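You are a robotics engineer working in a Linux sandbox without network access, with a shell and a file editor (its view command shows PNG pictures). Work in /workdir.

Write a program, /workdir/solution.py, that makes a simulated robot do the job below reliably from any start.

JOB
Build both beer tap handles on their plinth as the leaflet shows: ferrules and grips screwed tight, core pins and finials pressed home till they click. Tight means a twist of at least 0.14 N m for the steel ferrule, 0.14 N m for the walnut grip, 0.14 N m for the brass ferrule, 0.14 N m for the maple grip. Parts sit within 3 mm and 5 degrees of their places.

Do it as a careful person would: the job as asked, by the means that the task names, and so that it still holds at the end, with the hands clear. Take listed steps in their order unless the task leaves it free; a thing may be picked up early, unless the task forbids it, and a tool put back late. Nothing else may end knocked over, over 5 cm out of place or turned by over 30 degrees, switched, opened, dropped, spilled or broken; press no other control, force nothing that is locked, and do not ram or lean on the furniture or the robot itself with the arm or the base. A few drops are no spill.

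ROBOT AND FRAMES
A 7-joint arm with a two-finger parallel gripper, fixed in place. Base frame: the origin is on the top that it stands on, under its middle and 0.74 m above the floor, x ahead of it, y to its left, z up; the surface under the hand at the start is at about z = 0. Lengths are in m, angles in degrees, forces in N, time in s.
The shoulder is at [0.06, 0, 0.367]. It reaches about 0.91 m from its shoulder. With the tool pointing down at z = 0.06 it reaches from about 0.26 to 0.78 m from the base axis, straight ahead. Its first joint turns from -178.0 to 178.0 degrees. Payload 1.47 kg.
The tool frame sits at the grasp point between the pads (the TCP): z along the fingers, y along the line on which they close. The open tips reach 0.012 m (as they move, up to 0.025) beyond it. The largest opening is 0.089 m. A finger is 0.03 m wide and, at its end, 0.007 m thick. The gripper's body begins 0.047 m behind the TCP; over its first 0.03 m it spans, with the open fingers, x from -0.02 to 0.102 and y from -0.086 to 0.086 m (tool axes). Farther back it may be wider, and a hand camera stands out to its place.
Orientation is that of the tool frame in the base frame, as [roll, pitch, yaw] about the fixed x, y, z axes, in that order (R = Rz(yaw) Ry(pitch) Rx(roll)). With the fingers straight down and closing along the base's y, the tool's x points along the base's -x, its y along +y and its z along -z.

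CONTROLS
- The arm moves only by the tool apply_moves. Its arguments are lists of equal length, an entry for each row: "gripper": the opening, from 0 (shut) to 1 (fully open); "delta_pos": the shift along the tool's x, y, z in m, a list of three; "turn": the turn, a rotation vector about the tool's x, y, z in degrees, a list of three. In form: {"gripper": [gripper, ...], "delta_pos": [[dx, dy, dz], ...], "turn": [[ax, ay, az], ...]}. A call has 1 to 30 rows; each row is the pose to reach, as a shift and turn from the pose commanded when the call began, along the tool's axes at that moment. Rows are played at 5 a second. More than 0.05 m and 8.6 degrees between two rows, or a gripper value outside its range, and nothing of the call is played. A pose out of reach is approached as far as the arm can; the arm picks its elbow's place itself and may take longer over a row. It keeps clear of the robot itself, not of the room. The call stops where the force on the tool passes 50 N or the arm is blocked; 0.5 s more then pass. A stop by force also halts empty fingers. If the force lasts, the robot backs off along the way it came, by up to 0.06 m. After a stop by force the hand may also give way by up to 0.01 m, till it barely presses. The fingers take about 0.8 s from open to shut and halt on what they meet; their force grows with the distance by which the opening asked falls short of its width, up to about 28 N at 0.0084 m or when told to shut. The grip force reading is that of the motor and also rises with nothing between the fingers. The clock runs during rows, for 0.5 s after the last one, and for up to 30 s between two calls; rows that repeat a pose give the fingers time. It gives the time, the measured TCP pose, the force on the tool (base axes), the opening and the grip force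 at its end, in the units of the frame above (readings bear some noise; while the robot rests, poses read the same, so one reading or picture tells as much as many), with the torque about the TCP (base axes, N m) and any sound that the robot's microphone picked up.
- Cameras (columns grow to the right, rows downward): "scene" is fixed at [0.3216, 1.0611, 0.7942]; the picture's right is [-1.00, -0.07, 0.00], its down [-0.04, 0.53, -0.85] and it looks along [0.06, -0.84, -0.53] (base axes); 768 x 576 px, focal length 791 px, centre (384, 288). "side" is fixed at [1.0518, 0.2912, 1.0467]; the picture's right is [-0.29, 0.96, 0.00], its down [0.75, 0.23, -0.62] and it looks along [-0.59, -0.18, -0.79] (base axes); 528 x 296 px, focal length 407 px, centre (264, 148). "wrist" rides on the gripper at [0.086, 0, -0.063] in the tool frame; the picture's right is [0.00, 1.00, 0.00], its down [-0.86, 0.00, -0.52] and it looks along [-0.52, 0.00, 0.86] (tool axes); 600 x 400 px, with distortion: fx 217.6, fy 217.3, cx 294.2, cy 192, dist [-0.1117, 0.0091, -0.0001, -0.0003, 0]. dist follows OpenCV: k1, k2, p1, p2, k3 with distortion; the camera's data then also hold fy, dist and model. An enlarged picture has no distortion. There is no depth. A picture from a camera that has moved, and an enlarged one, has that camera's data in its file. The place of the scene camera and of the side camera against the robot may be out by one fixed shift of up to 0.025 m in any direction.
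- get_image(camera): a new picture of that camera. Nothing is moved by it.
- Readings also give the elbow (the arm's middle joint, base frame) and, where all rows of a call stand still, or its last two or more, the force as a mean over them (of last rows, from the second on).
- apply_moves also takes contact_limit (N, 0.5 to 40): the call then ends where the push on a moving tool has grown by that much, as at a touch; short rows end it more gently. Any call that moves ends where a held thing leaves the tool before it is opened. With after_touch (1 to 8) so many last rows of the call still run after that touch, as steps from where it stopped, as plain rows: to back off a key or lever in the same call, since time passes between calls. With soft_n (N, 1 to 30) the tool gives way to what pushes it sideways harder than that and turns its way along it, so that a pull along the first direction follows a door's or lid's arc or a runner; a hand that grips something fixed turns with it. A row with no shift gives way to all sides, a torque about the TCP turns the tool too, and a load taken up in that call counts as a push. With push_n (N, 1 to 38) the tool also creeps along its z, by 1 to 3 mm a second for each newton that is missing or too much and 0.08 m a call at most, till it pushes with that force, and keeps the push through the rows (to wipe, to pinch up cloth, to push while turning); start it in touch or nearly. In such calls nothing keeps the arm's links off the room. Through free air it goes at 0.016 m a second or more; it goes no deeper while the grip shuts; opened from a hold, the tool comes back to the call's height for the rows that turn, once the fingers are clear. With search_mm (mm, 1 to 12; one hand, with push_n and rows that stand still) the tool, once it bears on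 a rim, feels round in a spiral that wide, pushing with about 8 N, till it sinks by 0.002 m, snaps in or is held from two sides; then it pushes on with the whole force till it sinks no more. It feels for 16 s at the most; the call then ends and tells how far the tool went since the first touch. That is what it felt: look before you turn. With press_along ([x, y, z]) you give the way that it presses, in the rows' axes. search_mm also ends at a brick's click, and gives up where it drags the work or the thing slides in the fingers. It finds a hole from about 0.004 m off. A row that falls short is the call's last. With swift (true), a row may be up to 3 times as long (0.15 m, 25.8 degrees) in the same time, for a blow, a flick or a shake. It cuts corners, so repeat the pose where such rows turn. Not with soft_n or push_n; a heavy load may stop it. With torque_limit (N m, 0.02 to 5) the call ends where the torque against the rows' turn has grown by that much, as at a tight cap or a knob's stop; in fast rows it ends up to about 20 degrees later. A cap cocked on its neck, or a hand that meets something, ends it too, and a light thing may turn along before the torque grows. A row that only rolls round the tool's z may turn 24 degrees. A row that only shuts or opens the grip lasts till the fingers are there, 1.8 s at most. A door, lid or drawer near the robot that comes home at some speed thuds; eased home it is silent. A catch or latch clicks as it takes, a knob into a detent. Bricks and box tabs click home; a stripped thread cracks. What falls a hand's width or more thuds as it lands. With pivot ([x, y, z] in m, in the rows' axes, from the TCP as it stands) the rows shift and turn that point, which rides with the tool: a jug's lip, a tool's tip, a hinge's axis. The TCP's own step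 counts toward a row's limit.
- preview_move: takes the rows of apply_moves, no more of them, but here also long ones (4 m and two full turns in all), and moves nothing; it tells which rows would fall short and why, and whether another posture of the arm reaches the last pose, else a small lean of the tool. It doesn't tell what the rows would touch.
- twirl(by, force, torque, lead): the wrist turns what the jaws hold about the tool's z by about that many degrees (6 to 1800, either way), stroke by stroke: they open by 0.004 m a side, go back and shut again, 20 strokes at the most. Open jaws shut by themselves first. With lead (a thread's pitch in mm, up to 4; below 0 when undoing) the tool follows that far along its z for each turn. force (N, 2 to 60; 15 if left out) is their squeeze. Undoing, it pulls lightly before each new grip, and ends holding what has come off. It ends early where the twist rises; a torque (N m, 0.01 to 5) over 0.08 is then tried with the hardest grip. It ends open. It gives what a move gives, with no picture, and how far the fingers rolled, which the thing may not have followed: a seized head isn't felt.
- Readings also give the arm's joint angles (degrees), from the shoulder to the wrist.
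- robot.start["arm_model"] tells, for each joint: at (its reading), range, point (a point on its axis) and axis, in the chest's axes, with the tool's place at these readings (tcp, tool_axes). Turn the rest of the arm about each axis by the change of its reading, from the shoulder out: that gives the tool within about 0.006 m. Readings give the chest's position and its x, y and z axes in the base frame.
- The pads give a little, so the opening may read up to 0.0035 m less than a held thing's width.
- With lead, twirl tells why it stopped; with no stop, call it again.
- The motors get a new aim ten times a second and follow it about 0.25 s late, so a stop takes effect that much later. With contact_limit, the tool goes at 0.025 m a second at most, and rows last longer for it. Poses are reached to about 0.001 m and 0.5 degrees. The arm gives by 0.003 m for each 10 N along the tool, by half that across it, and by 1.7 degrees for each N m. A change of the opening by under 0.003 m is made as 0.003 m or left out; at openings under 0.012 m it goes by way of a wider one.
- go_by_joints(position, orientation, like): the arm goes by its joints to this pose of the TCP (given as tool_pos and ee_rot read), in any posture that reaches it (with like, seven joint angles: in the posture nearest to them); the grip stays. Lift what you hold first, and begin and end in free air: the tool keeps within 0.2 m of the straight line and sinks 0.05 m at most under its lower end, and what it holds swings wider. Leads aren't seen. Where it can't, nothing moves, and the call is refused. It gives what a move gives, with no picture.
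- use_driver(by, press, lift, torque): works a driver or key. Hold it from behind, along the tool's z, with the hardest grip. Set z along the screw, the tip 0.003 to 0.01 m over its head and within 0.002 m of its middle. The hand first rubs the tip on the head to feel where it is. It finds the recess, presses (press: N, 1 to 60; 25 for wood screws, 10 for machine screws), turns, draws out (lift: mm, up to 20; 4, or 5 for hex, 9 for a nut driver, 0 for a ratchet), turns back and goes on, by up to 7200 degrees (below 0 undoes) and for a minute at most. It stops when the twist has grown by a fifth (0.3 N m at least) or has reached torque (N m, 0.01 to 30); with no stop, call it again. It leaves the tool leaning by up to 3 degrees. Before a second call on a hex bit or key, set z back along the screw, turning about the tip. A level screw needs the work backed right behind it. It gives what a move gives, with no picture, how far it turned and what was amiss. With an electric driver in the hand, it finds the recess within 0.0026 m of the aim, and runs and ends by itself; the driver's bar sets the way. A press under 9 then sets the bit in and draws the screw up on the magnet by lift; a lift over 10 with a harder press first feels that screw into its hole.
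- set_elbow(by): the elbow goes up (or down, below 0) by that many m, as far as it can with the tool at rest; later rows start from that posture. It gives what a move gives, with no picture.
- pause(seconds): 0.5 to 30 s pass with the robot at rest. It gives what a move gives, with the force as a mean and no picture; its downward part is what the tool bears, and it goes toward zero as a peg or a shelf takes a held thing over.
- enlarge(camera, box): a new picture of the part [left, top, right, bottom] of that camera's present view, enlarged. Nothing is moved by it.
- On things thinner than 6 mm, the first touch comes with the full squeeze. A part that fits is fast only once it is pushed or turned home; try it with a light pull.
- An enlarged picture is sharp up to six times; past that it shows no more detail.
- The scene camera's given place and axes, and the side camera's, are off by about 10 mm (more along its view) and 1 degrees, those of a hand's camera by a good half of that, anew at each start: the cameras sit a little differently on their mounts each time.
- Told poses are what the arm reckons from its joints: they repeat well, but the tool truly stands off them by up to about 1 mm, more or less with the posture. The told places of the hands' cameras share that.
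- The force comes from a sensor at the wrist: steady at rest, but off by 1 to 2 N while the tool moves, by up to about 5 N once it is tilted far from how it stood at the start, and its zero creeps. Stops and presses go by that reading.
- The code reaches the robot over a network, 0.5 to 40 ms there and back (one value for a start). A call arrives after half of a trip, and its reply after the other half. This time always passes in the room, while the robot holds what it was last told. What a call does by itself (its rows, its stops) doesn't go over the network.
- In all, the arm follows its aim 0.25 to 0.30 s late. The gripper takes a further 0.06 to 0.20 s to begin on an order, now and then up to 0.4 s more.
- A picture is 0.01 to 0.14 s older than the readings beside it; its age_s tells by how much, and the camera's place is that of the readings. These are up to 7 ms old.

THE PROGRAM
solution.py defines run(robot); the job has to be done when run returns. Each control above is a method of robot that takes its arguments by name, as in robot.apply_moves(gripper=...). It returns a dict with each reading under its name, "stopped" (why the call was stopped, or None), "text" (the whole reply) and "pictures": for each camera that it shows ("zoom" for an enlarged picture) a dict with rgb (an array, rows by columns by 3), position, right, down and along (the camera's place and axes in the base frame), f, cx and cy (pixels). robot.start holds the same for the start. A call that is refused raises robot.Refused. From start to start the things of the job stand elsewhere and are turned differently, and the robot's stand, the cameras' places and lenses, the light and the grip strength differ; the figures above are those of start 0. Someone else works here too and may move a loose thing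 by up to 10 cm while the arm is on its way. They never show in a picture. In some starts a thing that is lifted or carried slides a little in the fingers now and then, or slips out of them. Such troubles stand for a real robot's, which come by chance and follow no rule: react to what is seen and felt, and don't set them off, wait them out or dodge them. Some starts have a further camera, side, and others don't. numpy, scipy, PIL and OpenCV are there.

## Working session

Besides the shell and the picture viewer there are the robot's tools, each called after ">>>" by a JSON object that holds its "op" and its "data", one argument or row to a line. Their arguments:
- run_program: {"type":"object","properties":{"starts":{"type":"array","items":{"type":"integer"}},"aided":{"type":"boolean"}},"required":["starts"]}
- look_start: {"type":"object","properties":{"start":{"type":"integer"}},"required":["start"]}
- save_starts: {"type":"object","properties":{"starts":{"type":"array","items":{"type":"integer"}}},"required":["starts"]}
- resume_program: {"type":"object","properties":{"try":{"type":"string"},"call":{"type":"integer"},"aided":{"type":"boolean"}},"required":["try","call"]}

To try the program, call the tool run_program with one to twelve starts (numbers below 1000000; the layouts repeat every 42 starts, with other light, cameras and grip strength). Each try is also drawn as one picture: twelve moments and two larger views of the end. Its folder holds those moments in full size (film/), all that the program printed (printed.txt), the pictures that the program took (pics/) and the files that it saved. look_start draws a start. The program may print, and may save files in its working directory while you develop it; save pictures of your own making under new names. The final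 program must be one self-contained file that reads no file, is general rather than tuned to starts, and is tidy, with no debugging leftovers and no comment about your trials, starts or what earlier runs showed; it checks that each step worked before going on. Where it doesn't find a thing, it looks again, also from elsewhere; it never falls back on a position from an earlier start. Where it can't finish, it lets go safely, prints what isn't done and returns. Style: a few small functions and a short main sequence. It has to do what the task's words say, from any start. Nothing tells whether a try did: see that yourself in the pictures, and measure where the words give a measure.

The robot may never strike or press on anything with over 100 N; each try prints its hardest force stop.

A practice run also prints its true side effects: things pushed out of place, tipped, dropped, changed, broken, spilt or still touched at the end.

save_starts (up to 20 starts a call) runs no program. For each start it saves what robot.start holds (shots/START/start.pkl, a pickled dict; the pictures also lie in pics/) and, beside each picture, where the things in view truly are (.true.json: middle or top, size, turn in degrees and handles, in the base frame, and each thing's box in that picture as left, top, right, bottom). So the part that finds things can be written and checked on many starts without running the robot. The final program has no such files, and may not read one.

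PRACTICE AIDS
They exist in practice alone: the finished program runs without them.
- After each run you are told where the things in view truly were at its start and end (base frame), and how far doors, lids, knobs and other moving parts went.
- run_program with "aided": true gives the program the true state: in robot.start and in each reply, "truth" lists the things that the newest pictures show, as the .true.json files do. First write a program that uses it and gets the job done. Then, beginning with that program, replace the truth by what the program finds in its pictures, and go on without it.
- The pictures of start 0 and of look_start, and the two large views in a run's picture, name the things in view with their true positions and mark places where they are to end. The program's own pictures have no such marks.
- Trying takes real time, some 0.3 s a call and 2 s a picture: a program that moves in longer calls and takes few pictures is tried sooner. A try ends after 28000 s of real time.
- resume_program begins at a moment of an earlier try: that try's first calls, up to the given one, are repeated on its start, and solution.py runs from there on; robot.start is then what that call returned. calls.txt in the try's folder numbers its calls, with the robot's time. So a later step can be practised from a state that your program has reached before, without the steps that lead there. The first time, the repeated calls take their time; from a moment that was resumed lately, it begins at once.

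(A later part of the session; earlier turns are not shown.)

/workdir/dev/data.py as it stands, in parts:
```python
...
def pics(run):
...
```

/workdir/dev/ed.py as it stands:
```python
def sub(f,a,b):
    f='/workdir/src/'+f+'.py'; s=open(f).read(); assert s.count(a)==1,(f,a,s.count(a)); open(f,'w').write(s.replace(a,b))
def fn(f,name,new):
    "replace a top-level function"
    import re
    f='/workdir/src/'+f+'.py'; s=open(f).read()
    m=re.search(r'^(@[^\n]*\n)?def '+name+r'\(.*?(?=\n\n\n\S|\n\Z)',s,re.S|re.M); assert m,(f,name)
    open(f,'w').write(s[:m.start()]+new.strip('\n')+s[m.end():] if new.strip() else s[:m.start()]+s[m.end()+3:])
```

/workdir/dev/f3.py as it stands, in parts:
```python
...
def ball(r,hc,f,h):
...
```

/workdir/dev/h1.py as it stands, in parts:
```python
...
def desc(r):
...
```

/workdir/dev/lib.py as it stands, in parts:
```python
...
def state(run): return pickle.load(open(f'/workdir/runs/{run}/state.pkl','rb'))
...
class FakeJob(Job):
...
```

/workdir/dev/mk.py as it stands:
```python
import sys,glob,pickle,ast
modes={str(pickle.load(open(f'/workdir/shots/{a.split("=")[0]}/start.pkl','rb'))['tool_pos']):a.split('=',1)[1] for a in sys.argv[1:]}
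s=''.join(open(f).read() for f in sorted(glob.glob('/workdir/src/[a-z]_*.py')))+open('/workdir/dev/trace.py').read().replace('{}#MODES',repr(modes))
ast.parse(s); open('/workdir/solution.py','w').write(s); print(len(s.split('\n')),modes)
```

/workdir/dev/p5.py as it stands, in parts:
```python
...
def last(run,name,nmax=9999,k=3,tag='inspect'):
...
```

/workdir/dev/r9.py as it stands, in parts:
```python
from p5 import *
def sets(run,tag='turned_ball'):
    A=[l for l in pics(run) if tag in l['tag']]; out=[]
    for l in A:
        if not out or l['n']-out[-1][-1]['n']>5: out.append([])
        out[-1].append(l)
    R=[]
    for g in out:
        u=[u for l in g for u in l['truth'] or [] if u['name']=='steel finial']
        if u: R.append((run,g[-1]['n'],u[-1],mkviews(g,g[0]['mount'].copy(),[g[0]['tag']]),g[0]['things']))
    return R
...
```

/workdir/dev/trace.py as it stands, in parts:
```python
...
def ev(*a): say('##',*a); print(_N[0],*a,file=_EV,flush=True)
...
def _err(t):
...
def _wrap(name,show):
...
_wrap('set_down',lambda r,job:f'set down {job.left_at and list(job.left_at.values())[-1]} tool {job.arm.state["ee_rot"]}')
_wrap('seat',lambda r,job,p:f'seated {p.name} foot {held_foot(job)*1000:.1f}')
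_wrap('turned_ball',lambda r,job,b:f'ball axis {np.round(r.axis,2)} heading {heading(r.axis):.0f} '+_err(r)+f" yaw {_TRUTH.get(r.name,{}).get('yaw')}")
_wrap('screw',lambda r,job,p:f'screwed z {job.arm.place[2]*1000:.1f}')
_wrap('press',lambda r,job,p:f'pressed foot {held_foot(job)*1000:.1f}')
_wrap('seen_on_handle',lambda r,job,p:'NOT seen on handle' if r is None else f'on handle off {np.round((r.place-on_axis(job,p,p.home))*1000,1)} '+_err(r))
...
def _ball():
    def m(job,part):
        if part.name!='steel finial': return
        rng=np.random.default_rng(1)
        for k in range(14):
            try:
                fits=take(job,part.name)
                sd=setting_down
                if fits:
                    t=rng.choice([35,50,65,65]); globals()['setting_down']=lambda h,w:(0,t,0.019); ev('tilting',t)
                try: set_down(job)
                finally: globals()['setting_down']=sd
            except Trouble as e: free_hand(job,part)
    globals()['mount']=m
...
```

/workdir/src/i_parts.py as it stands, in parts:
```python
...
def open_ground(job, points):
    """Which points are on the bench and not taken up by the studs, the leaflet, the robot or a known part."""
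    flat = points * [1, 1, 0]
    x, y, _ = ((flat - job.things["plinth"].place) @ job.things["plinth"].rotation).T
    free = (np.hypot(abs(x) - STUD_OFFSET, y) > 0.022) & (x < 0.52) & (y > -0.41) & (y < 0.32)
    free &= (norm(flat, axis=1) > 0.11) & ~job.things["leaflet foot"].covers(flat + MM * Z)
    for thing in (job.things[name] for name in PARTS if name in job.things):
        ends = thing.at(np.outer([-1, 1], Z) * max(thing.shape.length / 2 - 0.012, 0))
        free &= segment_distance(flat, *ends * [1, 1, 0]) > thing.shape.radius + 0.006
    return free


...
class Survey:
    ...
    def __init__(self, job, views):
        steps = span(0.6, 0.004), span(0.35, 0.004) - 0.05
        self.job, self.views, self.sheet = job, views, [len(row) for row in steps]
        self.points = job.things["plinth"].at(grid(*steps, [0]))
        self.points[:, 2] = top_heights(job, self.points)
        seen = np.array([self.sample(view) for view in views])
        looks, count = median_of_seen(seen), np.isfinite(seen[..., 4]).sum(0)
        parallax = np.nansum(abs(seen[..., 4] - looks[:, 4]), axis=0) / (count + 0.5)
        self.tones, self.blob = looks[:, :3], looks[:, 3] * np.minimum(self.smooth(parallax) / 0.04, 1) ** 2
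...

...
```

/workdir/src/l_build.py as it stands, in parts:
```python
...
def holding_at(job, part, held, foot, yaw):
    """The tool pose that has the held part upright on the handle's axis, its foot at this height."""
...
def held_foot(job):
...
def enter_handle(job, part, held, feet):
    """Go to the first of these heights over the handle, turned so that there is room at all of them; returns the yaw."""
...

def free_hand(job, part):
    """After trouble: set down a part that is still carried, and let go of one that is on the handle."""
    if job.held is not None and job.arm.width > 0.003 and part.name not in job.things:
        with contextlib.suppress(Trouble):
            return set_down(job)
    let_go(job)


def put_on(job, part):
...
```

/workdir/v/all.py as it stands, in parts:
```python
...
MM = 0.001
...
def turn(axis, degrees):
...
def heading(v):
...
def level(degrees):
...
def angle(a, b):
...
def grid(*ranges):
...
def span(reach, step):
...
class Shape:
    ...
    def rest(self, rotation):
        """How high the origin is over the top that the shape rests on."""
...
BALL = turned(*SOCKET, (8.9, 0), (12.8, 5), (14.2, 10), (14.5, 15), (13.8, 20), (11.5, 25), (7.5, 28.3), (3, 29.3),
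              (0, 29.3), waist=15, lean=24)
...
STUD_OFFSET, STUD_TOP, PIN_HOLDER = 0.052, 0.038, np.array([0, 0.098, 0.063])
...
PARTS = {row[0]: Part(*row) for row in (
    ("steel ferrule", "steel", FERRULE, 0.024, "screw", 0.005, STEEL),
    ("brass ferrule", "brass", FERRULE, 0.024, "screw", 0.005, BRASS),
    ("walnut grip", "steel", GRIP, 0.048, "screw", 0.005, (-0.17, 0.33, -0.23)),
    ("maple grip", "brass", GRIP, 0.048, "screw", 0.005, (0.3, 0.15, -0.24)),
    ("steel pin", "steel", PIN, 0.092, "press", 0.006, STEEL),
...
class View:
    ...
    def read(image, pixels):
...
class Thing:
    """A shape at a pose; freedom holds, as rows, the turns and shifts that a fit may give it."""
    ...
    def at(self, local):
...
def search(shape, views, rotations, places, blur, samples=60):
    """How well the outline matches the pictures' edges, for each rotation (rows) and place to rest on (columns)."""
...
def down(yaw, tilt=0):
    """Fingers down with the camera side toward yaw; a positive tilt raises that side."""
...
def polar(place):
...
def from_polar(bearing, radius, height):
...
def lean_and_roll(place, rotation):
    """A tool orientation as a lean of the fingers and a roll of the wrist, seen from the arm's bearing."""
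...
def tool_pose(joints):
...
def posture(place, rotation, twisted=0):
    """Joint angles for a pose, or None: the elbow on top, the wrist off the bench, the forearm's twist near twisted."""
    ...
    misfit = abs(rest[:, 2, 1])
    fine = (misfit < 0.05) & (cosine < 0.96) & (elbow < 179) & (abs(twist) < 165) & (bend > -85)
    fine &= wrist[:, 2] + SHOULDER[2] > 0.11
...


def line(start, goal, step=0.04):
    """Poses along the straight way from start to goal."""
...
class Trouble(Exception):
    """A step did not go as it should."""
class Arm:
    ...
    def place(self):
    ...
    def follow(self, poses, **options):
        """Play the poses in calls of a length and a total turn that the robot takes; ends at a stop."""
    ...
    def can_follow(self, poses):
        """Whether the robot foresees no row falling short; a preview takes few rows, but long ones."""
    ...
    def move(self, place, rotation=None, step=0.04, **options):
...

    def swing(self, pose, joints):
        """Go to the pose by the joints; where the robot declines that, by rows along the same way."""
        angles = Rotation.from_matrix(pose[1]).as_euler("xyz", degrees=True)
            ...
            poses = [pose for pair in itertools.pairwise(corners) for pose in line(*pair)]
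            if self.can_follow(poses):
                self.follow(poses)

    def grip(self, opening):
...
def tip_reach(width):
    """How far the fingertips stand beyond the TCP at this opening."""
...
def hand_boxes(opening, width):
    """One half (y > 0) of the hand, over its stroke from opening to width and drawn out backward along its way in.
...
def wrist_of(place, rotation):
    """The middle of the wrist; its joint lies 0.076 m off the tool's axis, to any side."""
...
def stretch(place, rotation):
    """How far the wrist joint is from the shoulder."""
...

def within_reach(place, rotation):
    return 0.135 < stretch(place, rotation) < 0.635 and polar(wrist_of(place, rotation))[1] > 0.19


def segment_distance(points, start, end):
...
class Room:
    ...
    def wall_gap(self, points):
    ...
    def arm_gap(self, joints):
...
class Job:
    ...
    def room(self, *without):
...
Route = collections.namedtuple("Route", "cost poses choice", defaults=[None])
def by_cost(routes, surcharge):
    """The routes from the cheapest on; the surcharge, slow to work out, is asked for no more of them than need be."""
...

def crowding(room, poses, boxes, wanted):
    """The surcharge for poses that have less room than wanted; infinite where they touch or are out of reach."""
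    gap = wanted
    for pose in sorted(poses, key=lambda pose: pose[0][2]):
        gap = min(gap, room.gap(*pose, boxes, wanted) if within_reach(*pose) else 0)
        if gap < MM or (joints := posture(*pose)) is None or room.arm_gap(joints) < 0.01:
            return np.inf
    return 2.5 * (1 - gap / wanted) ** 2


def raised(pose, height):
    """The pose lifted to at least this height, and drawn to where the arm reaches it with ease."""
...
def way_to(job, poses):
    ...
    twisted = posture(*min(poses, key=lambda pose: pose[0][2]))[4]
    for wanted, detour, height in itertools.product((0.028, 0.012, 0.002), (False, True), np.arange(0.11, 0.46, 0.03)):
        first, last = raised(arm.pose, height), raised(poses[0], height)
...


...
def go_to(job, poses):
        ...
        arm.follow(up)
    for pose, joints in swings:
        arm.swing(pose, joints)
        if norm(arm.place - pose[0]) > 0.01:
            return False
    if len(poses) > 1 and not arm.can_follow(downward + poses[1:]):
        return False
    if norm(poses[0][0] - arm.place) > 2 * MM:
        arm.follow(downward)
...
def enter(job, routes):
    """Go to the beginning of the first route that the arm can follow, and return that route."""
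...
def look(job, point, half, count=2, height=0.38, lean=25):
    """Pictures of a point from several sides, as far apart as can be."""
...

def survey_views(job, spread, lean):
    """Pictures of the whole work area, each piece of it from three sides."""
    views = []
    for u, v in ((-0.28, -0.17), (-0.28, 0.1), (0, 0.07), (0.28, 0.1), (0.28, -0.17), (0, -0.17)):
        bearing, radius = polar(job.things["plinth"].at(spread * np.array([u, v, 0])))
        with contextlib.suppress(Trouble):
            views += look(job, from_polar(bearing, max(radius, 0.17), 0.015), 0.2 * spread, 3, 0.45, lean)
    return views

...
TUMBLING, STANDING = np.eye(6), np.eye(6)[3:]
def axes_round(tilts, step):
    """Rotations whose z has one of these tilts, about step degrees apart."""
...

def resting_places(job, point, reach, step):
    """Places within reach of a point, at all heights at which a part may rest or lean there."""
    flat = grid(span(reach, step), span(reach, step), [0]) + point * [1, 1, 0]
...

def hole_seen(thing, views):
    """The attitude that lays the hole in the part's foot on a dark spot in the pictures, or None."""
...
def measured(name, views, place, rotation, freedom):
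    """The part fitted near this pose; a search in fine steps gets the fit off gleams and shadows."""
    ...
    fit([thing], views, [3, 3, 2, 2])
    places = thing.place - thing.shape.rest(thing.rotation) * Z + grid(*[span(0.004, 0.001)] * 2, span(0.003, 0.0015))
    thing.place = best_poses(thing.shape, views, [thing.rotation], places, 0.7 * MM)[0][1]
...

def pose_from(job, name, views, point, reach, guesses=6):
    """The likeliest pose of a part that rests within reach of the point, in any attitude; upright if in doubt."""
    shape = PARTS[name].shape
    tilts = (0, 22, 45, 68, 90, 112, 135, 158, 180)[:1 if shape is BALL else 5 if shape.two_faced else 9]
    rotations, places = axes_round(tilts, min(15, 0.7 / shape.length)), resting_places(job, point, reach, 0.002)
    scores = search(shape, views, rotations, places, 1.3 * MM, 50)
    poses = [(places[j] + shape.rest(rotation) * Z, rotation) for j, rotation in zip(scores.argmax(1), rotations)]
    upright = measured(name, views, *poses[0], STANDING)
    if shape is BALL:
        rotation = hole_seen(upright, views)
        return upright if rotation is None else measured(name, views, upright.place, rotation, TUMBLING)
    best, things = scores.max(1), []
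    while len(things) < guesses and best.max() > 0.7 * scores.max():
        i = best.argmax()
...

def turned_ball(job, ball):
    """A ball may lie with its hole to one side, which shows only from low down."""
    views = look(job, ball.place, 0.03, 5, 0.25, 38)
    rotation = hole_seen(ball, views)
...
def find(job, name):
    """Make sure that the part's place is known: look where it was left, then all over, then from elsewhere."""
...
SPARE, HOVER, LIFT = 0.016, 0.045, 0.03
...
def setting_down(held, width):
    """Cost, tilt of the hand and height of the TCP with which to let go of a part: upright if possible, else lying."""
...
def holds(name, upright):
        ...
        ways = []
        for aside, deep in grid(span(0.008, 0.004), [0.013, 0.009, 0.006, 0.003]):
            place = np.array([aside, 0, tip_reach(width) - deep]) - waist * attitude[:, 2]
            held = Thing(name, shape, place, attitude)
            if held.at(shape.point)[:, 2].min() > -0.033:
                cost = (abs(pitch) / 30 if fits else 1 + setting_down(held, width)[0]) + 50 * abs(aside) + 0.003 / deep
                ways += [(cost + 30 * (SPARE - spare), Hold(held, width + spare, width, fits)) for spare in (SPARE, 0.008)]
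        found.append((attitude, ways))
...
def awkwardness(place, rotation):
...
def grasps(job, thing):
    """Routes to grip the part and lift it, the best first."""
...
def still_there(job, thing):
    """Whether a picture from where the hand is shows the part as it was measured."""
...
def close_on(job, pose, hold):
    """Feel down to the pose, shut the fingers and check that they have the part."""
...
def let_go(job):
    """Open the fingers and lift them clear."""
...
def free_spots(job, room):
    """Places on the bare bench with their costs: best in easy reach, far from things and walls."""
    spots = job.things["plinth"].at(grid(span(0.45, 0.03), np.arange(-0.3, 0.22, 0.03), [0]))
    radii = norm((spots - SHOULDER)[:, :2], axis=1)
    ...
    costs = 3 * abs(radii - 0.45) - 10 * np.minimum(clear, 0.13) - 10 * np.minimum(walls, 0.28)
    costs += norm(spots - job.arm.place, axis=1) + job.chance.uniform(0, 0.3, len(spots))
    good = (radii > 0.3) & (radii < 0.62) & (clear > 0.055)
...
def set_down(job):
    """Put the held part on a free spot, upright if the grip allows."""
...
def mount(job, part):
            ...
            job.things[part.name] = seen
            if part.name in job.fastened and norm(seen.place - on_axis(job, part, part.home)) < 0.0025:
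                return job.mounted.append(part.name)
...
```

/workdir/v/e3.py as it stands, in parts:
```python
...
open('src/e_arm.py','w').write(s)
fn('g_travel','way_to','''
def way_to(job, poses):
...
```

```bash
cd /workdir; export OMP_NUM_THREADS=1 OPENBLAS_NUM_THREADS=1; python3 - <<'E'
import sys; sys.path.insert(0,'dev')
from ed import *
fn('i_parts','hole_seen','')
sub('i_parts','[:1 if shape is BALL else 5 if shape.two_faced else 9]','[:5 if shape.two_faced else 9]')
sub('i_parts','''    if shape is BALL:
        rotation = hole_seen(upright, views)
        return upright if rotation is None else measured(name, views, upright.place, rotation, TUMBLING)
''','')
fn('j_stock','turned_ball','''def turned_ball(job, ball):
    """Which way the ball's foot points shows only from low down."""
    return pose_from(job, ball.name, look(job, ball.place, 0.03, 5, 0.25, 38), ball.place, 0.004, 10)''')
E
cat > dev/r10.py <<'E'
from r9 import *
from multiprocessing import Pool
def one(run):
    o=[]
    for k,(run,n,u,V,th) in enumerate(sets(run)):
        if u['tilt']==0 and k%3 and n<700: continue
        t0=time.process_time(); job=FakeJob(th)
        p=th['steel finial'][0]; t=pose_from(job,'steel finial',V,p,.004,10); s=f"{run} {n} tt {u['tilt']} low: t {angle(t.axis,Z):.0f} h {heading(t.axis):.0f} sc {t.score:.2f} {np.round((t.place-u['centre'])*1000,1)} {time.process_time()-t0:.1f}s"
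        V=last(run,'steel finial',n); t0=time.process_time(); t=pose_from(job,'steel finial',V,V[0].P+.004,.016)
        o.append(s+f" | top n {V[0].l['n']} tt {V[0].u['tilt']} t {angle(t.axis,Z):.0f} h {heading(t.axis):.0f} sc {t.score:.2f} {np.round((t.place-V[0].P)*1000,1)} {time.process_time()-t0:.1f}s")
    return '\n'.join(o)
if __name__=='__main__':
    for o in Pool(2).imap(one,['023_start0','023_start7','023_start13','023_start15']): print(o)
E
python3 dev/r10.py
```

```text
023_start0 162 tt 180 low: t 180 h -18 sc 0.84 [ 0.7 -3.2 -0.1] 2.2s | top n 144 tt 180 t 179 h -13 sc 0.74 [ 0.7 -2.9 -0.3] 1.5s
023_start0 194 tt 90 low: t 91 h 71 sc 0.74 [ 2.4 -2.5 -0.1] 2.1s | top n 184 tt 90 t 90 h 72 sc 0.66 [ 2.5 -2.3 -1. ] 1.2s
023_start0 226 tt 90 low: t 91 h 78 sc 0.75 [ 2.  -2.   0.3] 1.8s | top n 216 tt 90 t 0 h 0 sc 0.55 [ 1.9 -1.2  0.2] 1.3s
023_start0 260 tt 0 low: t 0 h 0 sc 0.80 [ 2.3 -1.7 -0.5] 2.1s | top n 250 tt 0 t 0 h 0 sc 0.80 [ 2.2 -1.3  0.1] 1.1s
023_start0 357 tt 0 low: t 0 h 0 sc 0.79 [ 1.8 -1.8 -0.7] 1.6s | top n 346 tt 0 t 0 h 0 sc 0.76 [ 1.8 -1.6 -0.4] 1.1s
023_start0 453 tt 0 low: t 0 h 0 sc 0.79 [ 2.4 -1.7 -0.3] 1.6s | top n 443 tt 0 t 0 h 0 sc 0.77 [ 2.2 -1.4 -0.7] 1.1s
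023_start0 550 tt 0 low: t 0 h 0 sc 0.80 [ 2.6 -2.1 -0.3] 1.7s | top n 539 tt 0 t 0 h 0 sc 0.76 [ 2.3 -1.7 -0.5] 1.1s
023_start7 154 tt 141 low: t 0 h 0 sc 0.58 [1.7 1.1 0.9] 2.3s | top n 137 tt 141 t 0 h 0 sc 0.57 [ 1.2  1.  -1.6] 1.5s
023_start7 230 tt 113 low: t 114 h -177 sc 0.75 [ 1.2  0.6 -0.1] 2.4s | top n 220 tt 113 t 48 h 5 sc 0.62 [2.5 1.  0.5] 2.5s
023_start7 304 tt 98 low: t 0 h 0 sc 0.54 [ 2.3 -0.4  0.9] 2.4s | top n 294 tt 98 t 0 h 0 sc 0.58 [ 2.1 -1.1  1.4] 1.9s
023_start7 346 tt 90 low: t 90 h 75 sc 0.76 [ 0.9  0.8 -0.3] 1.6s | top n 328 tt 90 t 0 h 0 sc 0.57 [0.4 0.4 1. ] 1.4s
023_start7 386 tt 90 low: t 91 h 78 sc 0.74 [ 1.2  0.3 -0.4] 1.9s | top n 370 tt 90 t 0 h 0 sc 0.56 [1.  0.4 0.4] 1.0s
023_start7 456 tt 0 low: t 0 h 0 sc 0.79 [ 1.6  0.7 -0.5] 1.6s | top n 446 tt 0 t 0 h 0 sc 0.78 [1.4 0.8 0.3] 1.4s
023_start7 557 tt 0 low: t 0 h 0 sc 0.77 [ 1.9  1.  -0.7] 1.8s | top n 545 tt 0 t 0 h 0 sc 0.73 [ 1.7  1.2 -0.5] 1.1s
023_start7 666 tt 0 low: t 0 h 0 sc 0.80 [ 1.8  0.3 -0.6] 1.7s | top n 656 tt 0 t 0 h 0 sc 0.77 [1.4 0.3 0.2] 1.0s
023_start7 702 tt 0 low: t 0 h 0 sc 0.77 [ 1.3  0.2 -1. ] 1.7s | top n 690 tt 0 t 0 h 0 sc 0.66 [ 1.4  0.2 -1.1] 1.1s
023_start13 714 tt 0 low: t 0 h 0 sc 0.48 [ 1.1  0.2 -1.3] 2.3s | top n 147 tt 0 t 0 h 0 sc 0.45 [ 1.2  0.2 -1.5] 3.0s
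023_start15 817 tt 0 low: t 0 h 0 sc 0.57 [ 0.5  0.  -0.4] 2.6s | top n 181 tt 0 t 0 h 0 sc 0.51 [ 0.4 -0.8 -0.3] 1.5s
```

```bash
cd /workdir; export OMP_NUM_THREADS=1 OPENBLAS_NUM_THREADS=1; python3 - <<'E'
import sys; sys.path.insert(0,'dev')
from ed import *
sub('i_parts','def pose_from(job, name, views, point, reach, guesses=6):','def pose_from(job, name, views, point, reach, step=0.002):')
sub('i_parts','resting_places(job, point, reach, 0.002)\n    scores = search(shape, views, rotations, places, 1.3 * MM, 50)','resting_places(job, point, reach, step)\n    scores = search(shape, views, rotations, places, 0.65 * step, round(0.1 / step))')
sub('i_parts','while len(things) < guesses and best.max() > 0.7 * scores.max():','while len(things) < 6 and best.max() > 0.7 * scores.max():')
sub('j_stock','0.004, 10)','0.004, 0.001)')
E
sed -i 's/p,.004,10)/p,.004,.001)/' dev/r10.py; python3 dev/r10.py | cut -c1-80
```

```text
023_start0 162 tt 180 low: t 180 h -18 sc 0.84 [ 0.7 -3.2 -0.1] 2.1s | top n 144
023_start0 194 tt 90 low: t 91 h 71 sc 0.74 [ 2.4 -2.5 -0.1] 2.4s | top n 184 tt
023_start0 226 tt 90 low: t 91 h 78 sc 0.75 [ 2.  -2.   0.3] 2.1s | top n 216 tt
023_start0 260 tt 0 low: t 0 h 0 sc 0.80 [ 2.3 -1.7 -0.5] 1.0s | top n 250 tt 0 
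023_start0 357 tt 0 low: t 0 h 0 sc 0.79 [ 1.8 -1.8 -0.7] 1.2s | top n 346 tt 0 
023_start0 453 tt 0 low: t 0 h 0 sc 0.79 [ 2.4 -1.7 -0.3] 1.2s | top n 443 tt 0 
023_start0 550 tt 0 low: t 0 h 0 sc 0.80 [ 2.6 -2.1 -0.3] 1.0s | top n 539 tt 0 
023_start7 154 tt 141 low: t 0 h 0 sc 0.59 [1.9 1.3 0.7] 1.6s | top n 137 tt 141
023_start7 230 tt 113 low: t 114 h -177 sc 0.75 [ 1.2  0.6 -0.1] 2.5s | top n 22
023_start7 304 tt 98 low: t 94 h 121 sc 0.62 [ 1.8  0.3 -0.3] 2.3s | top n 294 t
023_start7 346 tt 90 low: t 90 h 75 sc 0.76 [ 0.9  0.8 -0.3] 1.6s | top n 328 tt
023_start7 386 tt 90 low: t 91 h 78 sc 0.74 [ 1.2  0.3 -0.4] 2.0s | top n 370 tt
023_start7 456 tt 0 low: t 0 h 0 sc 0.79 [ 1.6  0.7 -0.5] 1.1s | top n 446 tt 0 
023_start7 557 tt 0 low: t 0 h 0 sc 0.77 [ 1.9  1.  -0.7] 1.1s | top n 545 tt 0 
023_start7 666 tt 0 low: t 0 h 0 sc 0.80 [ 1.8  0.3 -0.6] 1.2s | top n 656 tt 0 
023_start7 702 tt 0 low: t 0 h 0 sc 0.77 [ 1.3  0.2 -1. ] 1.3s | top n 690 tt 0 
023_start13 714 tt 0 low: t 0 h 0 sc 0.48 [ 1.1  0.2 -1.3] 3.3s | top n 147 tt 0
023_start15 817 tt 0 low: t 0 h 0 sc 0.57 [ 0.5  0.  -0.4] 1.2s | top n 181 tt 0
```

```bash
cd /workdir; export OMP_NUM_THREADS=1 OPENBLAS_NUM_THREADS=1; python3 - <<'E'
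import sys; sys.path.insert(0,'dev')
from ed import *
fn('i_parts','pose_from','''def pose_from(job, name, views, point, reach, fineness=1):
    """The likeliest pose of a part that rests within reach of the point, in any attitude; upright if in doubt."""
    shape, step = PARTS[name].shape, 0.002 / fineness
    tilts = np.arange(0, 91 if shape.two_faced else 181, 22.5 / fineness)
    rotations, places = axes_round(tilts, min(15, 0.7 / shape.length) / fineness), resting_places(job, point, reach, step)
    scores = search(shape, views, rotations, places, 0.65 * step, 50 * fineness)
    poses = [(places[j] + shape.rest(rotation) * Z, rotation) for j, rotation in zip(scores.argmax(1), rotations)]
    upright, best, things = measured(name, views, *poses[0], STANDING), scores.max(1), []
    while len(things) < 6 and best.max() > 0.7 * scores.max():
        i = best.argmax()
        best[angle(rotations[:, :, 2], rotations[i, :, 2]) < 21] = -1
        things.append(measured(name, views, *poses[i], TUMBLING))
    other = max(things + [upright], key=lambda thing: thing.evidence)
    return other if other.evidence > upright.evidence + 8 + 0.1 * abs(upright.evidence) else upright''')
sub('j_stock','0.004, 0.001)','0.004, 2)')
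E
sed -i 's/p,.004,.001)/p,.004,2)/' dev/r10.py; python3 dev/r10.py | cut -c1-80
```

```text
023_start0 162 tt 180 low: t 180 h -18 sc 0.84 [ 0.7 -3.2 -0.1] 3.9s | top n 144
023_start0 194 tt 90 low: t 91 h 71 sc 0.74 [ 2.4 -2.5 -0.1] 3.7s | top n 184 tt
023_start0 226 tt 90 low: t 91 h 78 sc 0.75 [ 2.  -2.   0.3] 4.2s | top n 216 tt
023_start0 260 tt 0 low: t 0 h 0 sc 0.80 [ 2.3 -1.7 -0.5] 3.1s | top n 250 tt 0 
023_start0 357 tt 0 low: t 0 h 0 sc 0.79 [ 1.8 -1.8 -0.7] 3.2s | top n 346 tt 0 
023_start0 453 tt 0 low: t 0 h 0 sc 0.79 [ 2.4 -1.7 -0.3] 3.7s | top n 443 tt 0 
023_start0 550 tt 0 low: t 0 h 0 sc 0.80 [ 2.6 -2.1 -0.3] 3.1s | top n 539 tt 0 
023_start7 154 tt 141 low: t 142 h -98 sc 0.76 [1.8 0.6 0.1] 4.2s | top n 137 tt
023_start7 230 tt 113 low: t 114 h -177 sc 0.75 [ 1.2  0.6 -0.1] 8.0s | top n 22
023_start7 304 tt 98 low: t 99 h 123 sc 0.68 [ 1.7  0.5 -0.3] 7.6s | top n 294 t
023_start7 346 tt 90 low: t 90 h 75 sc 0.76 [ 0.9  0.8 -0.3] 4.3s | top n 328 tt
023_start7 386 tt 90 low: t 91 h 78 sc 0.74 [ 1.2  0.3 -0.4] 3.9s | top n 370 tt
023_start7 456 tt 0 low: t 0 h 0 sc 0.79 [ 1.6  0.7 -0.5] 3.3s | top n 446 tt 0 
023_start7 557 tt 0 low: t 0 h 0 sc 0.77 [ 1.9  1.  -0.7] 4.7s | top n 545 tt 0 
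023_start7 666 tt 0 low: t 0 h 0 sc 0.80 [ 1.8  0.3 -0.6] 4.7s | top n 656 tt 0 
023_start7 702 tt 0 low: t 0 h 0 sc 0.77 [ 1.3  0.2 -1. ] 4.1s | top n 690 tt 0 
023_start13 714 tt 0 low: t 0 h 0 sc 0.48 [ 1.1  0.2 -1.3] 8.8s | top n 147 tt 0
023_start15 817 tt 0 low: t 0 h 0 sc 0.57 [ 0.5  0.  -0.4] 4.0s | top n 181 tt 0
```

```bash
cd /workdir; grep -h "NOT still" runs/02*/events.txt | head; grep -n "finial" runs/023_start13/events.txt | tail -12 | cut -c1-170; awk '/## seated brass finial/{f=1} f' runs/023_start13/log.txt | grep -v "look\|enlarge" | sed 's/ q \[[^]]*\]//' | cut -c1-170 | head -60
```

```text
352 NOT still there maple grip
243 NOT still there brass ferrule
273 NOT still there brass ferrule
184 NOT still there steel ferrule
10:112 inspect brass finial: brass finial at [ 400.  -207.3   14.2] tilt 0 sc 0.72 m 0.70 err [ 1.  -0.3 -1.8] tt 0
15:147 inspect steel finial: steel finial at [319.2  -9.8  13.5] tilt 0 sc 0.45 m 0.43 err [ 1.2  0.2 -1.5] tt 0
97:714 ball axis [0. 0. 1.] heading 0 steel finial at [319.2  -9.8  13.5] tilt 0 sc 0.45 m 0.43 err [ 1.2  0.2 -1.5] tt 0 yaw 178.0
98:717 grasp steel finial cost 1.2 fits 1 pitch -7 w 29+16 tilt -8 side 0 roll 146 in hand [ 0.  0. 19.]
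99:729 seated steel finial foot 178.1
101:752 on handle off [-0.3  0.3  0.1] steel finial at [381.7 -52.8 190.8] tilt 0 sc 0.68 m 0.64 err [ 0.7  0.2 -0.2] tt 0
102:752 DONE steel finial t=1455.5
103:755 grasp brass finial cost 0.9 fits 1 pitch 0 w 28+16 tilt 0 side 0 roll 43 in hand [ 0.  0. 13.]
104:767 seated brass finial foot 178.7
106:806 on handle off [-0.5  0.6 -1. ] brass finial at [ 307.9 -125.9  191. ] tilt 0 sc 0.70 m 0.68 err [ 0.9  0.1 -3. ] tt 1
108:836 on handle off [-0.8  0.6 -2. ] brass finial at [ 307.5 -126.   190. ] tilt 0 sc 0.72 m 0.70 err [ 1.5  0.  -3. ] tt 1
109:836 DONE brass finial t=1538.5
## seated brass finial foot 178.7
768 press mv1  t 1479.1 [0.3086, -0.1269, 0.2061] [-179.6, 0.2, -26.9] F [1.0, -0.3, 0.6] Tz -0.01 w 0.0276 | 
769 press mv1  t 1479.9 [0.309, -0.1268, 0.206] [179.9, 0.2, -26.9] F [0.8, -0.3, 3.4] Tz -0.01 w 0.0276 | 
770 press mv1  t 1480.6 [0.3086, -0.1264, 0.206] [179.9, -0.4, -26.9] F [0.8, -0.1, 5.4] Tz -0.01 w 0.0276 | 
771 press mv1  t 1481.4 [0.3096, -0.1272, 0.2058] [180.0, 0.0, -26.9] F [0.4, 0.2, 7.3] Tz -0.01 w 0.0276 | 
772 press mv1  t 1482.1 [0.3085, -0.1271, 0.2057] [-180.0, -0.2, -26.9] F [1.5, 0.0, 9.1] Tz -0.01 w 0.0276 | 
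773 press mv1  t 1482.9 [0.3095, -0.127, 0.2052] [-179.9, 0.0, -26.9] F [0.3, -0.4, 11.3] Tz 0.0 w 0.0276 | 
774 press mv1  t 1483.7 [0.3096, -0.1267, 0.2051] [180.0, -0.1, -26.9] F [0.7, -0.6, 13.4] Tz -0.01 w 0.0276 | 
775 press mv1  t 1484.4 [0.3083, -0.1266, 0.204] [-179.9, -0.2, -26.9] F [1.3, -0.6, 13.2] Tz 0.01 w 0.0276 | 
776 press mv1  t 1485.2 [0.3085, -0.1268, 0.203] [179.8, 0.4, -26.8] F [0.9, -0.6, 12.0] Tz 0.02 w 0.0276 | 
777 press mv1  t 1486.0 [0.308, -0.1263, 0.2016] [179.9, 0.1, -26.8] F [1.4, 0.3, 13.1] Tz -0.01 w 0.0268 | 
778 press mv1  t 1486.7 [0.3089, -0.1266, 0.2017] [179.9, -0.2, -27.3] F [-0.6, 0.5, 15.8] Tz 0.0 w 0.0268 | 
779 press mv1  t 1487.5 [0.3089, -0.1271, 0.2017] [-179.9, -0.2, -26.8] F [-1.2, 2.0, 20.5] Tz -0.02 w 0.0268 | 
780 press mv1  t 1488.2 [0.3094, -0.1272, 0.2017] [-179.9, -0.2, -26.9] F [-1.6, 0.6, 21.9] Tz -0.01 w 0.0268 | 
781 press mv1  t 1489.0 [0.3091, -0.1273, 0.2017] [-179.7, 0.2, -26.8] F [-1.0, 1.5, 23.8] Tz -0.01 w 0.0268 | 
782 press mv1  t 1489.8 [0.3093, -0.1265, 0.2015] [179.8, 0.0, -26.9] F [-1.1, 0.1, 25.1] Tz -0.01 w 0.0268 | 
783 press mv1  t 1490.5 [0.3092, -0.127, 0.2015] [180.0, -0.1, -26.8] F [-0.1, 1.7, 27.1] Tz -0.01 w 0.0268 | 
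784 press mv1  t 1491.3 [0.3093, -0.1268, 0.2015] [179.9, -0.2, -26.9] F [-0.4, 0.8, 28.9] Tz -0.01 w 0.0268 | 
785 press mv1  t 1492.1 [0.3091, -0.127, 0.2014] [180.0, -0.4, -26.8] F [0.1, 1.8, 32.6] Tz -0.01 w 0.0268 | 
786 press mv1  t 1492.8 [0.309, -0.1274, 0.2014] [-179.8, -0.1, -27.2] F [0.7, 1.8, 33.9] Tz -0.03 w 0.0268 | 
787 press mv1  t 1493.6 [0.3095, -0.1269, 0.2014] [180.0, 0.0, -27.2] F [-0.6, 0.9, 36.3] Tz -0.01 w 0.0268 | 
788 press mv1  t 1494.4 [0.3081, -0.1266, 0.2015] [179.9, 0.1, -26.7] F [2.3, 0.2, 31.3] Tz -0.03 w 0.0268 | 
789 press mv1  t 1495.1 [0.3079, -0.1264, 0.2015] [-179.9, -0.1, -26.7] F [1.3, -0.7, 27.6] Tz 0.0 w 0.0268 | 
790 press mv1  t 1495.9 [0.3074, -0.1263, 0.2017] [180.0, 0.2, -26.7] F [3.4, 0.2, 23.1] Tz -0.01 w 0.0268 | 
791 press mv1  t 1496.6 [0.3074, -0.1261, 0.2017] [179.9, 0.3, -27.2] F [2.6, -0.9, 19.4] Tz -0.01 w 0.0268 | 
792 press mv1  t 1497.4 [0.3075, -0.1265, 0.2017] [-179.8, 0.1, -26.7] F [1.8, 0.3, 16.5] Tz -0.03 w 0.0268 | 
793 press mv1  t 1498.2 [0.3075, -0.1258, 0.2018] [179.8, 0.1, -27.1] F [1.9, -1.1, 12.4] Tz 0.0 w 0.0268 | 
794 press mv1  t 1498.9 [0.3078, -0.1263, 0.2018] [-180.0, 0.4, -26.8] F [1.4, -0.8, 8.9] Tz -0.04 w 0.0268 | 
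795 press mv1  t 1499.7 [0.308, -0.1263, 0.2018] [179.9, 0.2, -26.7] F [0.7, -0.6, 7.7] Tz -0.01 w 0.0268 | 
796 press mv1  t 1500.5 [0.3078, -0.1262, 0.2019] [179.9, 0.1, -27.2] F [0.9, -0.9, 5.9] Tz 0.0 w 0.0268 | 
## TROUBLE in press it did not click
797 let_go mv1  t 1501.8 [0.3075, -0.1261, 0.2019] [180.0, 0.2, -27.3] F [0.9, -0.1, 0.7] Tz -0.01 w 0.0432 | 
798 let_go mv4  t 1503.2 [0.3075, -0.1259, 0.2592] [-180.0, 0.1, -27.2] F [0.7, 0.1, 0.7] Tz -0.02 w 0.0432 | 
## on handle off [-0.5  0.6 -1. ] brass finial at [ 307.9 -125.9  191. ] tilt 0 sc 0.70 m 0.68 err [ 0.9  0.1 -3. ] tt 1
807 regrip go_by_joints  t 1511.8 [0.3084, -0.1268, 0.2597] [-179.8, 0.1, -27.0] F [0.9, -0.2, 1.0] Tz -0.01 w 0.0432 | 
809 regrip mv1  t 1512.6 [0.3079, -0.1263, 0.2488] [179.7, 0.2, -27.0] F [0.8, -0.3, 0.5] Tz -0.01 w 0.0432 | 
810 regrip/close_on mv1  t 1513.3 [0.3079, -0.1263, 0.2489] [179.7, 0.1, -27.0] F [1.1, -0.4, 0.6] Tz -0.01 w 0.0432 | 
811 regrip/close_on mv16 {'contact_limit': 4} t 1517.1 [0.3091, -0.1268, 0.204] [-179.8, 0.1, -27.0] F [0.9, -0.3, 0.8] Tz -0.01 w 0.0432 | 
812 regrip/close_on mv1  t 1518.3 [0.3086, -0.1265, 0.2041] [-179.9, -0.3, -27.0] F [1.2, -0.3, 0.5] Tz -0.01 w 0.0268 | 
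813 press mv1  t 1519.8 [0.3094, -0.127, 0.2037] [-179.9, 0.1, -27.0] F [1.6, -0.7, 3.1] Tz -0.01 w 0.0268 | 
814 press mv1  t 1520.6 [0.3083, -0.1268, 0.2034] [-179.8, -0.1, -27.0] F [2.3, -0.4, 5.3] Tz 0.0 w 0.0268 | 
815 press mv1  t 1521.4 [0.3093, -0.1267, 0.2032] [179.7, -0.2, -27.0] F [0.3, -0.2, 9.5] Tz -0.01 w 0.0268 | 
816 press mv1  t 1522.1 [0.3093, -0.1271, 0.2032] [179.9, -0.1, -27.0] F [1.0, 0.1, 11.1] Tz -0.01 w 0.0268 | 
817 press mv1  t 1522.9 [0.309, -0.1273, 0.2036] [180.0, 0.0, -27.0] F [1.2, 0.0, 12.8] Tz -0.01 w 0.0268 | 
818 press mv1  t 1523.7 [0.3087, -0.1269, 0.2035] [180.0, -0.1, -27.0] F [1.7, -0.4, 14.8] Tz -0.02 w 0.0268 | 
819 press mv1  t 1524.4 [0.309, -0.1264, 0.2032] [179.9, -0.2, -27.0] F [0.9, -0.7, 16.5] Tz -0.01 w 0.0268 | 
820 press mv1  t 1525.2 [0.309, -0.1269, 0.2022] [-180.0, 0.1, -27.0] F [1.1, -0.5, 16.3] Tz 0.0 w 0.0268 | heard: snap
821 press mv1  t 1526.0 [0.3074, -0.1263, 0.2021] [-179.9, 0.0, -27.0] F [2.5, -0.7, 12.5] Tz -0.02 w 0.0268 | 
822 press mv1  t 1526.7 [0.3077, -0.1262, 0.2021] [-180.0, 0.1, -27.0] F [1.2, -1.1, 8.9] Tz -0.01 w 0.0268 | 
823 press mv1  t 1527.5 [0.3079, -0.1263, 0.2021] [180.0, 0.3, -27.0] F [2.0, -1.6, 4.7] Tz -0.01 w 0.0268 | 
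824 press mv1  t 1528.2 [0.3076, -0.126, 0.2021] [-180.0, 0.1, -27.0] F [1.9, -1.5, 3.8] Tz -0.01 w 0.0268 | 
825 press mv1  t 1529.2 [0.3081, -0.1265, 0.2021] [180.0, 0.3, -27.0] F [0.8, -0.5, 1.6] Tz -0.01 w 0.0268 | 
826 press mv1  t 1530.7 [0.309, -0.1271, 0.2022] [-180.0, 0.1, -27.0] F [-0.3, 0.4, 1.0] Tz -0.01 w 0.0268 | 
## pressed foot 173.1
827 let_go mv1  t 1531.9 [0.3092, -0.1272, 0.2024] [180.0, -0.2, -27.0] F [1.1, -0.3, 0.4] Tz -0.01 w 0.0424 | 
828 let_go mv3  t 1533.0 [0.3091, -0.1273, 0.2628] [180.0, -0.3, -27.0] F [0.9, -0.5, 0.2] Tz -0.02 w 0.0424 | 
## on handle off [-0.8  0.6 -2. ] brass finial at [ 307.5 -126.   190. ] tilt 0 sc 0.72 m 0.70 err [ 1.5  0.  -3. ] tt 1
## DONE brass finial t=1538.5
837  mv1  t 1539.5 [0.3966, -0.1008, 0.3864] [-180.0, 4.9, -16.4] F [1.2, 0.1, 1.0] Tz 0.0 w 0.0424 | 
## END mem 345 cpu 179 t 1539.5
```

```bash
cd /workdir; cp -r src src_old4; python3 - <<'E'
import sys; sys.path.insert(0,'dev')
from ed import *
# reach
sub('e_arm','(elbow < 179)','(elbow < 186)')
fn('f_room','within_reach','''def within_reach(place, rotation, least=0.135):
    return least < stretch(place, rotation) < 0.635 and polar(wrist_of(place, rotation))[1] > 0.055 + least''')
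fn('g_travel','crowding','''def crowding(room, poses, boxes, wanted):
    """The surcharge for poses that have less room than wanted or fold the arm tight; infinite where they cannot be had."""
    gap = wanted
    for pose in sorted(poses, key=lambda pose: pose[0][2]):
        gap = min(gap, room.gap(*pose, boxes, wanted) if within_reach(*pose, 0.11) else 0)
        if gap < MM or (joints := posture(*pose)) is None or room.arm_gap(joints) < 0.01:
            return np.inf
    return 2.5 * (1 - gap / wanted) ** 2 + 3 * any(not within_reach(*pose) for pose in poses)''')
# swing
sub('e_arm','''    def swing(self, pose, joints):
        """Go to the pose by the joints; where the robot declines that, by rows along the same way."""''','''    def swing(self, pose, joints, halvings=3):
        """Go to the pose by the joints; where the robot declines that, by rows along the same way, or by halves."""''')
sub('e_arm','''            if self.can_follow(poses):
                self.follow(poses)
''','''            middle = (self.joints + joints) / 2
            if self.can_follow(poses):
                self.follow(poses)
            elif halvings and self.swing(tool_pose(middle), middle, halvings - 1):
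                self.swing(pose, joints, halvings - 1)
        return norm(self.place - pose[0]) < 0.01
''')
sub('g_travel','''    for pose, joints in swings:
        arm.swing(pose, joints)
        if norm(arm.place - pose[0]) > 0.01:
            return False
    if len(poses) > 1 and not arm.can_follow(downward + poses[1:]):
        return False
''','''    if not all(arm.swing(*swing) for swing in swings) or len(poses) > 1 and not arm.can_follow(downward + poses[1:]):
        return False
''')
sub('g_travel','np.arange(0.11, 0.46, 0.03)','np.arange(0.08, 0.46, 0.03)')
# shallow grasps
sub('k_grasp','[0.013, 0.009, 0.006, 0.003]','[0.013, 0.009, 0.006, 0.003, 0, -0.002]')
sub('k_grasp','''                cost = (abs(pitch) / 30 if fits else 1 + setting_down(held, width)[0]) + 50 * abs(aside) + 0.003 / deep
''','''                cost = abs(pitch) / 30 if fits else 1 + setting_down(held, width)[0]
                cost += 50 * abs(aside) + 0.008 / (deep + 0.003) - 0.3
''')
sub('k_grasp','costs += norm(spots - job.arm.place, axis=1) +','costs += 2.5 * norm(spots - job.arm.place, axis=1) +')
sub('k_grasp','np.arange(-0.3, 0.22, 0.03)','np.arange(-0.27, 0.22, 0.03)')
# survey
sub('i_parts','steps = span(0.6, 0.004), span(0.35, 0.004) - 0.05','steps = span(0.7, 0.004) - 0.18, span(0.36, 0.004) - 0.05')
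sub('i_parts','free = (np.hypot(abs(x) - STUD_OFFSET, y) > 0.022) & (x < 0.52) & (y > -0.41) & (y < 0.32)\n    free &= (norm(flat, axis=1) > 0.11) &','free = (np.hypot(abs(x) - STUD_OFFSET, y) > 0.022) & (norm(flat, axis=1) > 0.11)\n    free &=')
fn('h_find','survey_views','''def survey_views(job, spread, lean):
    """Pictures of the whole work area, each piece of it from three sides; a wider survey takes in the bench's open end."""
    views, pieces = [], [(-0.28, -0.17), (-0.28, 0.1), (0, 0.07), (0.28, 0.1), (0.28, -0.17), (0, -0.17)]
    for u, v in pieces + [(-0.5, -0.17), (-0.5, 0.1)] * (spread > 1):
        bearing, radius = polar(job.things["plinth"].at(spread * np.array([u, v, 0])))
        with contextlib.suppress(Trouble):
            views += look(job, from_polar(bearing, np.clip(radius, 0.17, 0.8), 0.015), 0.2 * spread, 3, 0.45, lean)
    return views''')
E
grep -n "free &=\|free =" src/i_parts.py
```

```text
82:    free = (np.hypot(abs(x) - STUD_OFFSET, y) > 0.022) & (norm(flat, axis=1) > 0.11)
83:    free &= ~job.things["leaflet foot"].covers(flat + MM * Z)
86:        free &= segment_distance(flat, *ends * [1, 1, 0]) > thing.shape.radius + 0.006
```

```bash
cd /workdir; python3 - <<'E'
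import sys; sys.path.insert(0,'dev')
from ed import *
sub('k_grasp','if held.at(shape.point)[:, 2].min() > -0.033:','if -0.033 < held.at(shape.point)[:, 2].min() < tip_reach(width) - 0.0045:')
fn('k_grasp','take','''def drags(job, thing):
    """Routes for shut fingertips to come down on the part and draw it toward open ground, the best first."""
    room, shape, routes = job.room(thing.name), thing.shape, []
    around = room.points[room.points[:, 2] > thing.place[2] - shape.rest(thing.rotation) + 0.004]
    ends = thing.at(np.outer([-1, 1], Z) * max(shape.length / 2 - shape.radius, 0))
    top = thing.place + shape.rest(-thing.rotation) * Z
    for way in level(np.arange(0, 360, 20)):
        clear = [min(segment_distance(around, *ends + far * way).min(), room.wall_gap(ends + far * way))
                 for far in (0.007, 0.015, 0.03, 0.045)]
        cost = -200 * min(clear) - 50 * np.mean(clear) + 10 * abs(polar(top + 0.045 * way)[1] - 0.45)
        for roll, tilt, side in grid(span(150, 30), (-20, 0, 20, 40), (-20, 0, 20)):
            rotation = down(polar(top)[0] + roll, tilt) @ turn(X, side)
            poses = [(top - tip_reach(0) * rotation[:, 2] + shift, rotation) for shift in (0.03 * Z, 0, 0.045 * way)]
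            routes.append(Route(cost + 3 * awkwardness(top, rotation), poses))
    return by_cost(routes, lambda route: crowding(room, route.poses, hand_boxes(0, 0), 0.005))


def drag(job, thing):
    """Draw a part out from where the fingers cannot get round it."""
    arm = job.arm
    arm.grip(0)
    _, (above, (start, rotation), (end, _)), _ = enter(job, drags(job, thing))
    job.left_at[thing.name] = job.things.pop(thing.name).place + 0.7 * (end - start)
    arm.move(start - 0.004 * Z, step=0.002, contact_limit=3)
    arm.move(arm.place + end - start, step=0.003, push_n=5, press_along=(-Z @ rotation).tolist())
    arm.move(arm.place + 0.04 * Z, step=0.01)


def take(job, name):
    """Pick the part up; returns whether it is held so that it can be fitted."""
    arm, doubted = job.arm, []
    for _ in range(4):
        thing = find(job, name)
        if thing.shape is BALL:
            thing = job.things[name] = turned_ball(job, thing)
        arm.opening = 2 * thing.shape.radius + SPARE
        try:
            _, (hover, grasp, lifted), hold = enter(job, grasps(job, thing))
        except Trouble:
            drag(job, thing)
            continue
        job.left_at[name] = job.things.pop(name).place
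        if still_there(job, thing) or any(norm(thing.place - place) < 0.003 for place in doubted):
            close_on(job, grasp, hold)
            arm.follow(line(arm.pose, lifted, 0.01) + line(lifted, (hover[0] + LIFT * Z, hover[1]), 0.025))
            return hold.fits
        doubted.append(thing.place)
    raise Trouble("it could not be picked up")''')
fn('l_build','press','''def push_down(job, part, held):
    """Push the part down in small steps, each put back on the handle's axis, till it clicks; then ease off."""
    arm, push = job.arm, 0
    yaw, idle = heading(arm.rotation[:, 1]) + 90, arm.state["force"][2]

    def step(rise):
        return arm.move(*holding_at(job, part, held, foot_of(arm, held) + rise, yaw))["force"][2] - idle

    for _ in range(20):
        if not arm.clicks and push < 30 and foot_of(arm, held) > part.home - 0.004:
            push = step(-1.2 * MM)
    for _ in range(8):
        if push > 1.5:
            push = step(min(0.3 * push, 2) * MM)
    step(0)


def press(job, part):
    """Push the part home as it is gripped; if it slides in the fingers, push on its top with them shut."""
    arm = job.arm
    push_down(job, part, job.held)
    if not arm.clicks:
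        let_go(job)
        arm.grip(0)
        under = Thing(part.name, part.shape, (tip_reach(0) + part.shape.length / 2) * Z, down(0).T)
        yaw = enter_handle(job, part, under, [part.home + part.travel + 0.02, part.home])
        arm.move(*holding_at(job, part, under, part.home, yaw), step=0.002, contact_limit=3)
        push_down(job, part, under)
    if not arm.clicks:
        raise Trouble("it did not click")''')
fn('l_build','held_foot','''def foot_of(arm, held):
    return (arm.place + arm.rotation @ held.place)[2] - held.shape.length / 2''')
s=open('src/l_build.py').read().replace('held_foot(job)','foot_of(arm, job.held)'); open('src/l_build.py','w').write(s)
s=open('dev/trace.py').read().replace('held_foot(job)*1000:.1f}\')\n_wrap(\'turned','foot_of(job.arm,job.held)*1000:.1f}\')\n_wrap(\'turned').replace("_wrap('press',lambda r,job,p:f'pressed foot {held_foot(job)*1000:.1f}')","_wrap('push_down',lambda r,job,p,h:f'pushed foot {foot_of(job.arm,h)*1000:.1f} clicks {job.arm.clicks}'+('' if job.arm.clicks else ' NOT'))\n_wrap('press',lambda *a:None)\n_wrap('drag',lambda r,job,t:f'DRAGGED NOT graspable {_err(t)} to {job.left_at[t.name]}')").replace("'nudge'","'drag'").replace("|DROP|","|DROP|DRAG|")
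open('dev/trace.py','w').write(s)
fn('l_build','free_hand','''def free_hand(job, part):
    """After trouble: set down a part that is still carried, and let go of one that is on the handle."""
    if job.held is not None and job.arm.width > 0.003 and part.name not in job.things:
        with contextlib.suppress(Trouble):
            return set_down(job)
        with contextlib.suppress(Trouble):
            job.arm.move(job.arm.place * [1, 1, 0], step=0.004, contact_limit=3)
    let_go(job)''')
E
grep -n "held_foot" src/*.py dev/trace.py; sed -n '/^def seat/,/^def regrip/p' src/l_build.py
```

```text
def seat(job, part):
    """Thread the held part onto the stud or pin, or into the bore, and lower it as far as it slides."""
    arm, top = job.arm, handle_top(job, part)
    rests = part.home + part.travel
    lowest = max(rests, top - 0.042 - job.held.place[2] - part.shape.length / 2)
    yaw = enter_handle(job, part, job.held, [top + 0.015, lowest])
    arm.move(*holding_at(job, part, job.held, top - 0.007, yaw), step=0.0015, contact_limit=3)
    if foot_of(arm, job.held) > top - 0.004:
        arm.follow([arm.pose] * 2, push_n=4, search_mm=5, press_along=(-Z @ arm.rotation).tolist())
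    if foot_of(arm, job.held) > top - 0.003:
        raise Trouble("it does not go on")
    job.things[part.name] = Thing(part.name, part.shape, on_axis(job, part, rests), np.eye(3))
    arm.move(*holding_at(job, part, job.held, foot_of(arm, job.held), yaw))
    arm.move(*holding_at(job, part, job.held, lowest, yaw), step=0.002 if lowest > top - 0.02 else 0.004, contact_limit=4)


def regrip(job, part, foot):
```

```bash
cd /workdir; python3 - <<'E'
import sys; sys.path.insert(0,'dev')
from ed import *
sub('l_build','    for _ in range(8):\n        try:\n            if seen:','    for tolerance in [0.003] + [0.004] * 7:\n        try:\n            if seen:')
sub('l_build','part.home)) < 0.0025:','part.home)) < tolerance:')
E
cat >> dev/trace.py <<'E'
def _top():
    pd=push_down
    def p(job,part,held):
        if job.held is None: pd(job,part,held)
    globals()['push_down']=p
def _drags():
    def m(job,part):
        a=job.arm
        if part.name=='steel ferrule':
            for tgt in ([20,28,0,149,-72,-49,3],[-20,20,0,130,10,60,-20]):
                q=np.array([-2,-9,-46,154,132,-40,124.]); a.move(*raised(a.pose,.3))
                for w in (np.array([-70,-20,0,150,0,50,0.]),q): ev('MODE swing in',a.swing(tool_pose(w),w),a.joints)
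                w=np.array(tgt,float); w[1]-=25; ev('MODE swing out',tool_pose(w)[0],a.swing(tool_pose(w),w),a.joints)
        if 'pin' in part.name: return
        try:
            t=find(job,part.name); drag(job,t); u=find(job,part.name); ev('DRAG result',part.name,np.round((u.place-t.place)*1000),'tilt',round(angle(u.axis,Z)),'axis',np.round(t.axis,2))
        except Trouble as e: ev('TROUBLE',e)
    globals()['mount']=m
E
python3 dev/mk.py 0='top()' 13='drags()'; python3 - <<'E'
import sys; sys.path.insert(0,'/workdir/dev')
from lib import *
from h1 import desc
L=[l for l in pics('023_start14') if 'maple grip' in l['things']][-1]
job=FakeJob(L['things']); t=job.things['maple grip']
t0=time.time(); print(desc(next(grasps(job,t))),time.time()-t0)
t0=time.time(); r=next(drags(job,t)); print(r.cost,(r.poses[2][0]-r.poses[1][0])@job.things['plinth'].rotation,lean_and_roll(*r.poses[1]),time.time()-t0)
for tgt in ([-70,-20,0,150,0,50,0.],[20,3,0,149,-72,-49,3],[-20,-5,0,130,10,60,-20]): print(tool_pose(np.array(tgt,float))[0])
E
```

```text
1606 {'[0.4168, 0.0687, 0.328]': 'top()', '[0.4407, -0.3009, 0.3128]': 'drags()'}
cost 6.11 fits 0 pitch 68 w 34+16 tilt -10 side 12 roll -122 place [-14.   0.  32.] down: c 0.60 t 65.0 z 57 5.992105722427368
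-3.2360749235138444 [-0.0078 -0.0443  0.    ] (array([ 0., -0.,  0.]), np.float64(-30.000000000000004)) 0.4748530387878418
[ 0.1754 -0.317   0.2527]
[0.3689 0.3514 0.3328]
[ 0.4534 -0.1107  0.2802]
```

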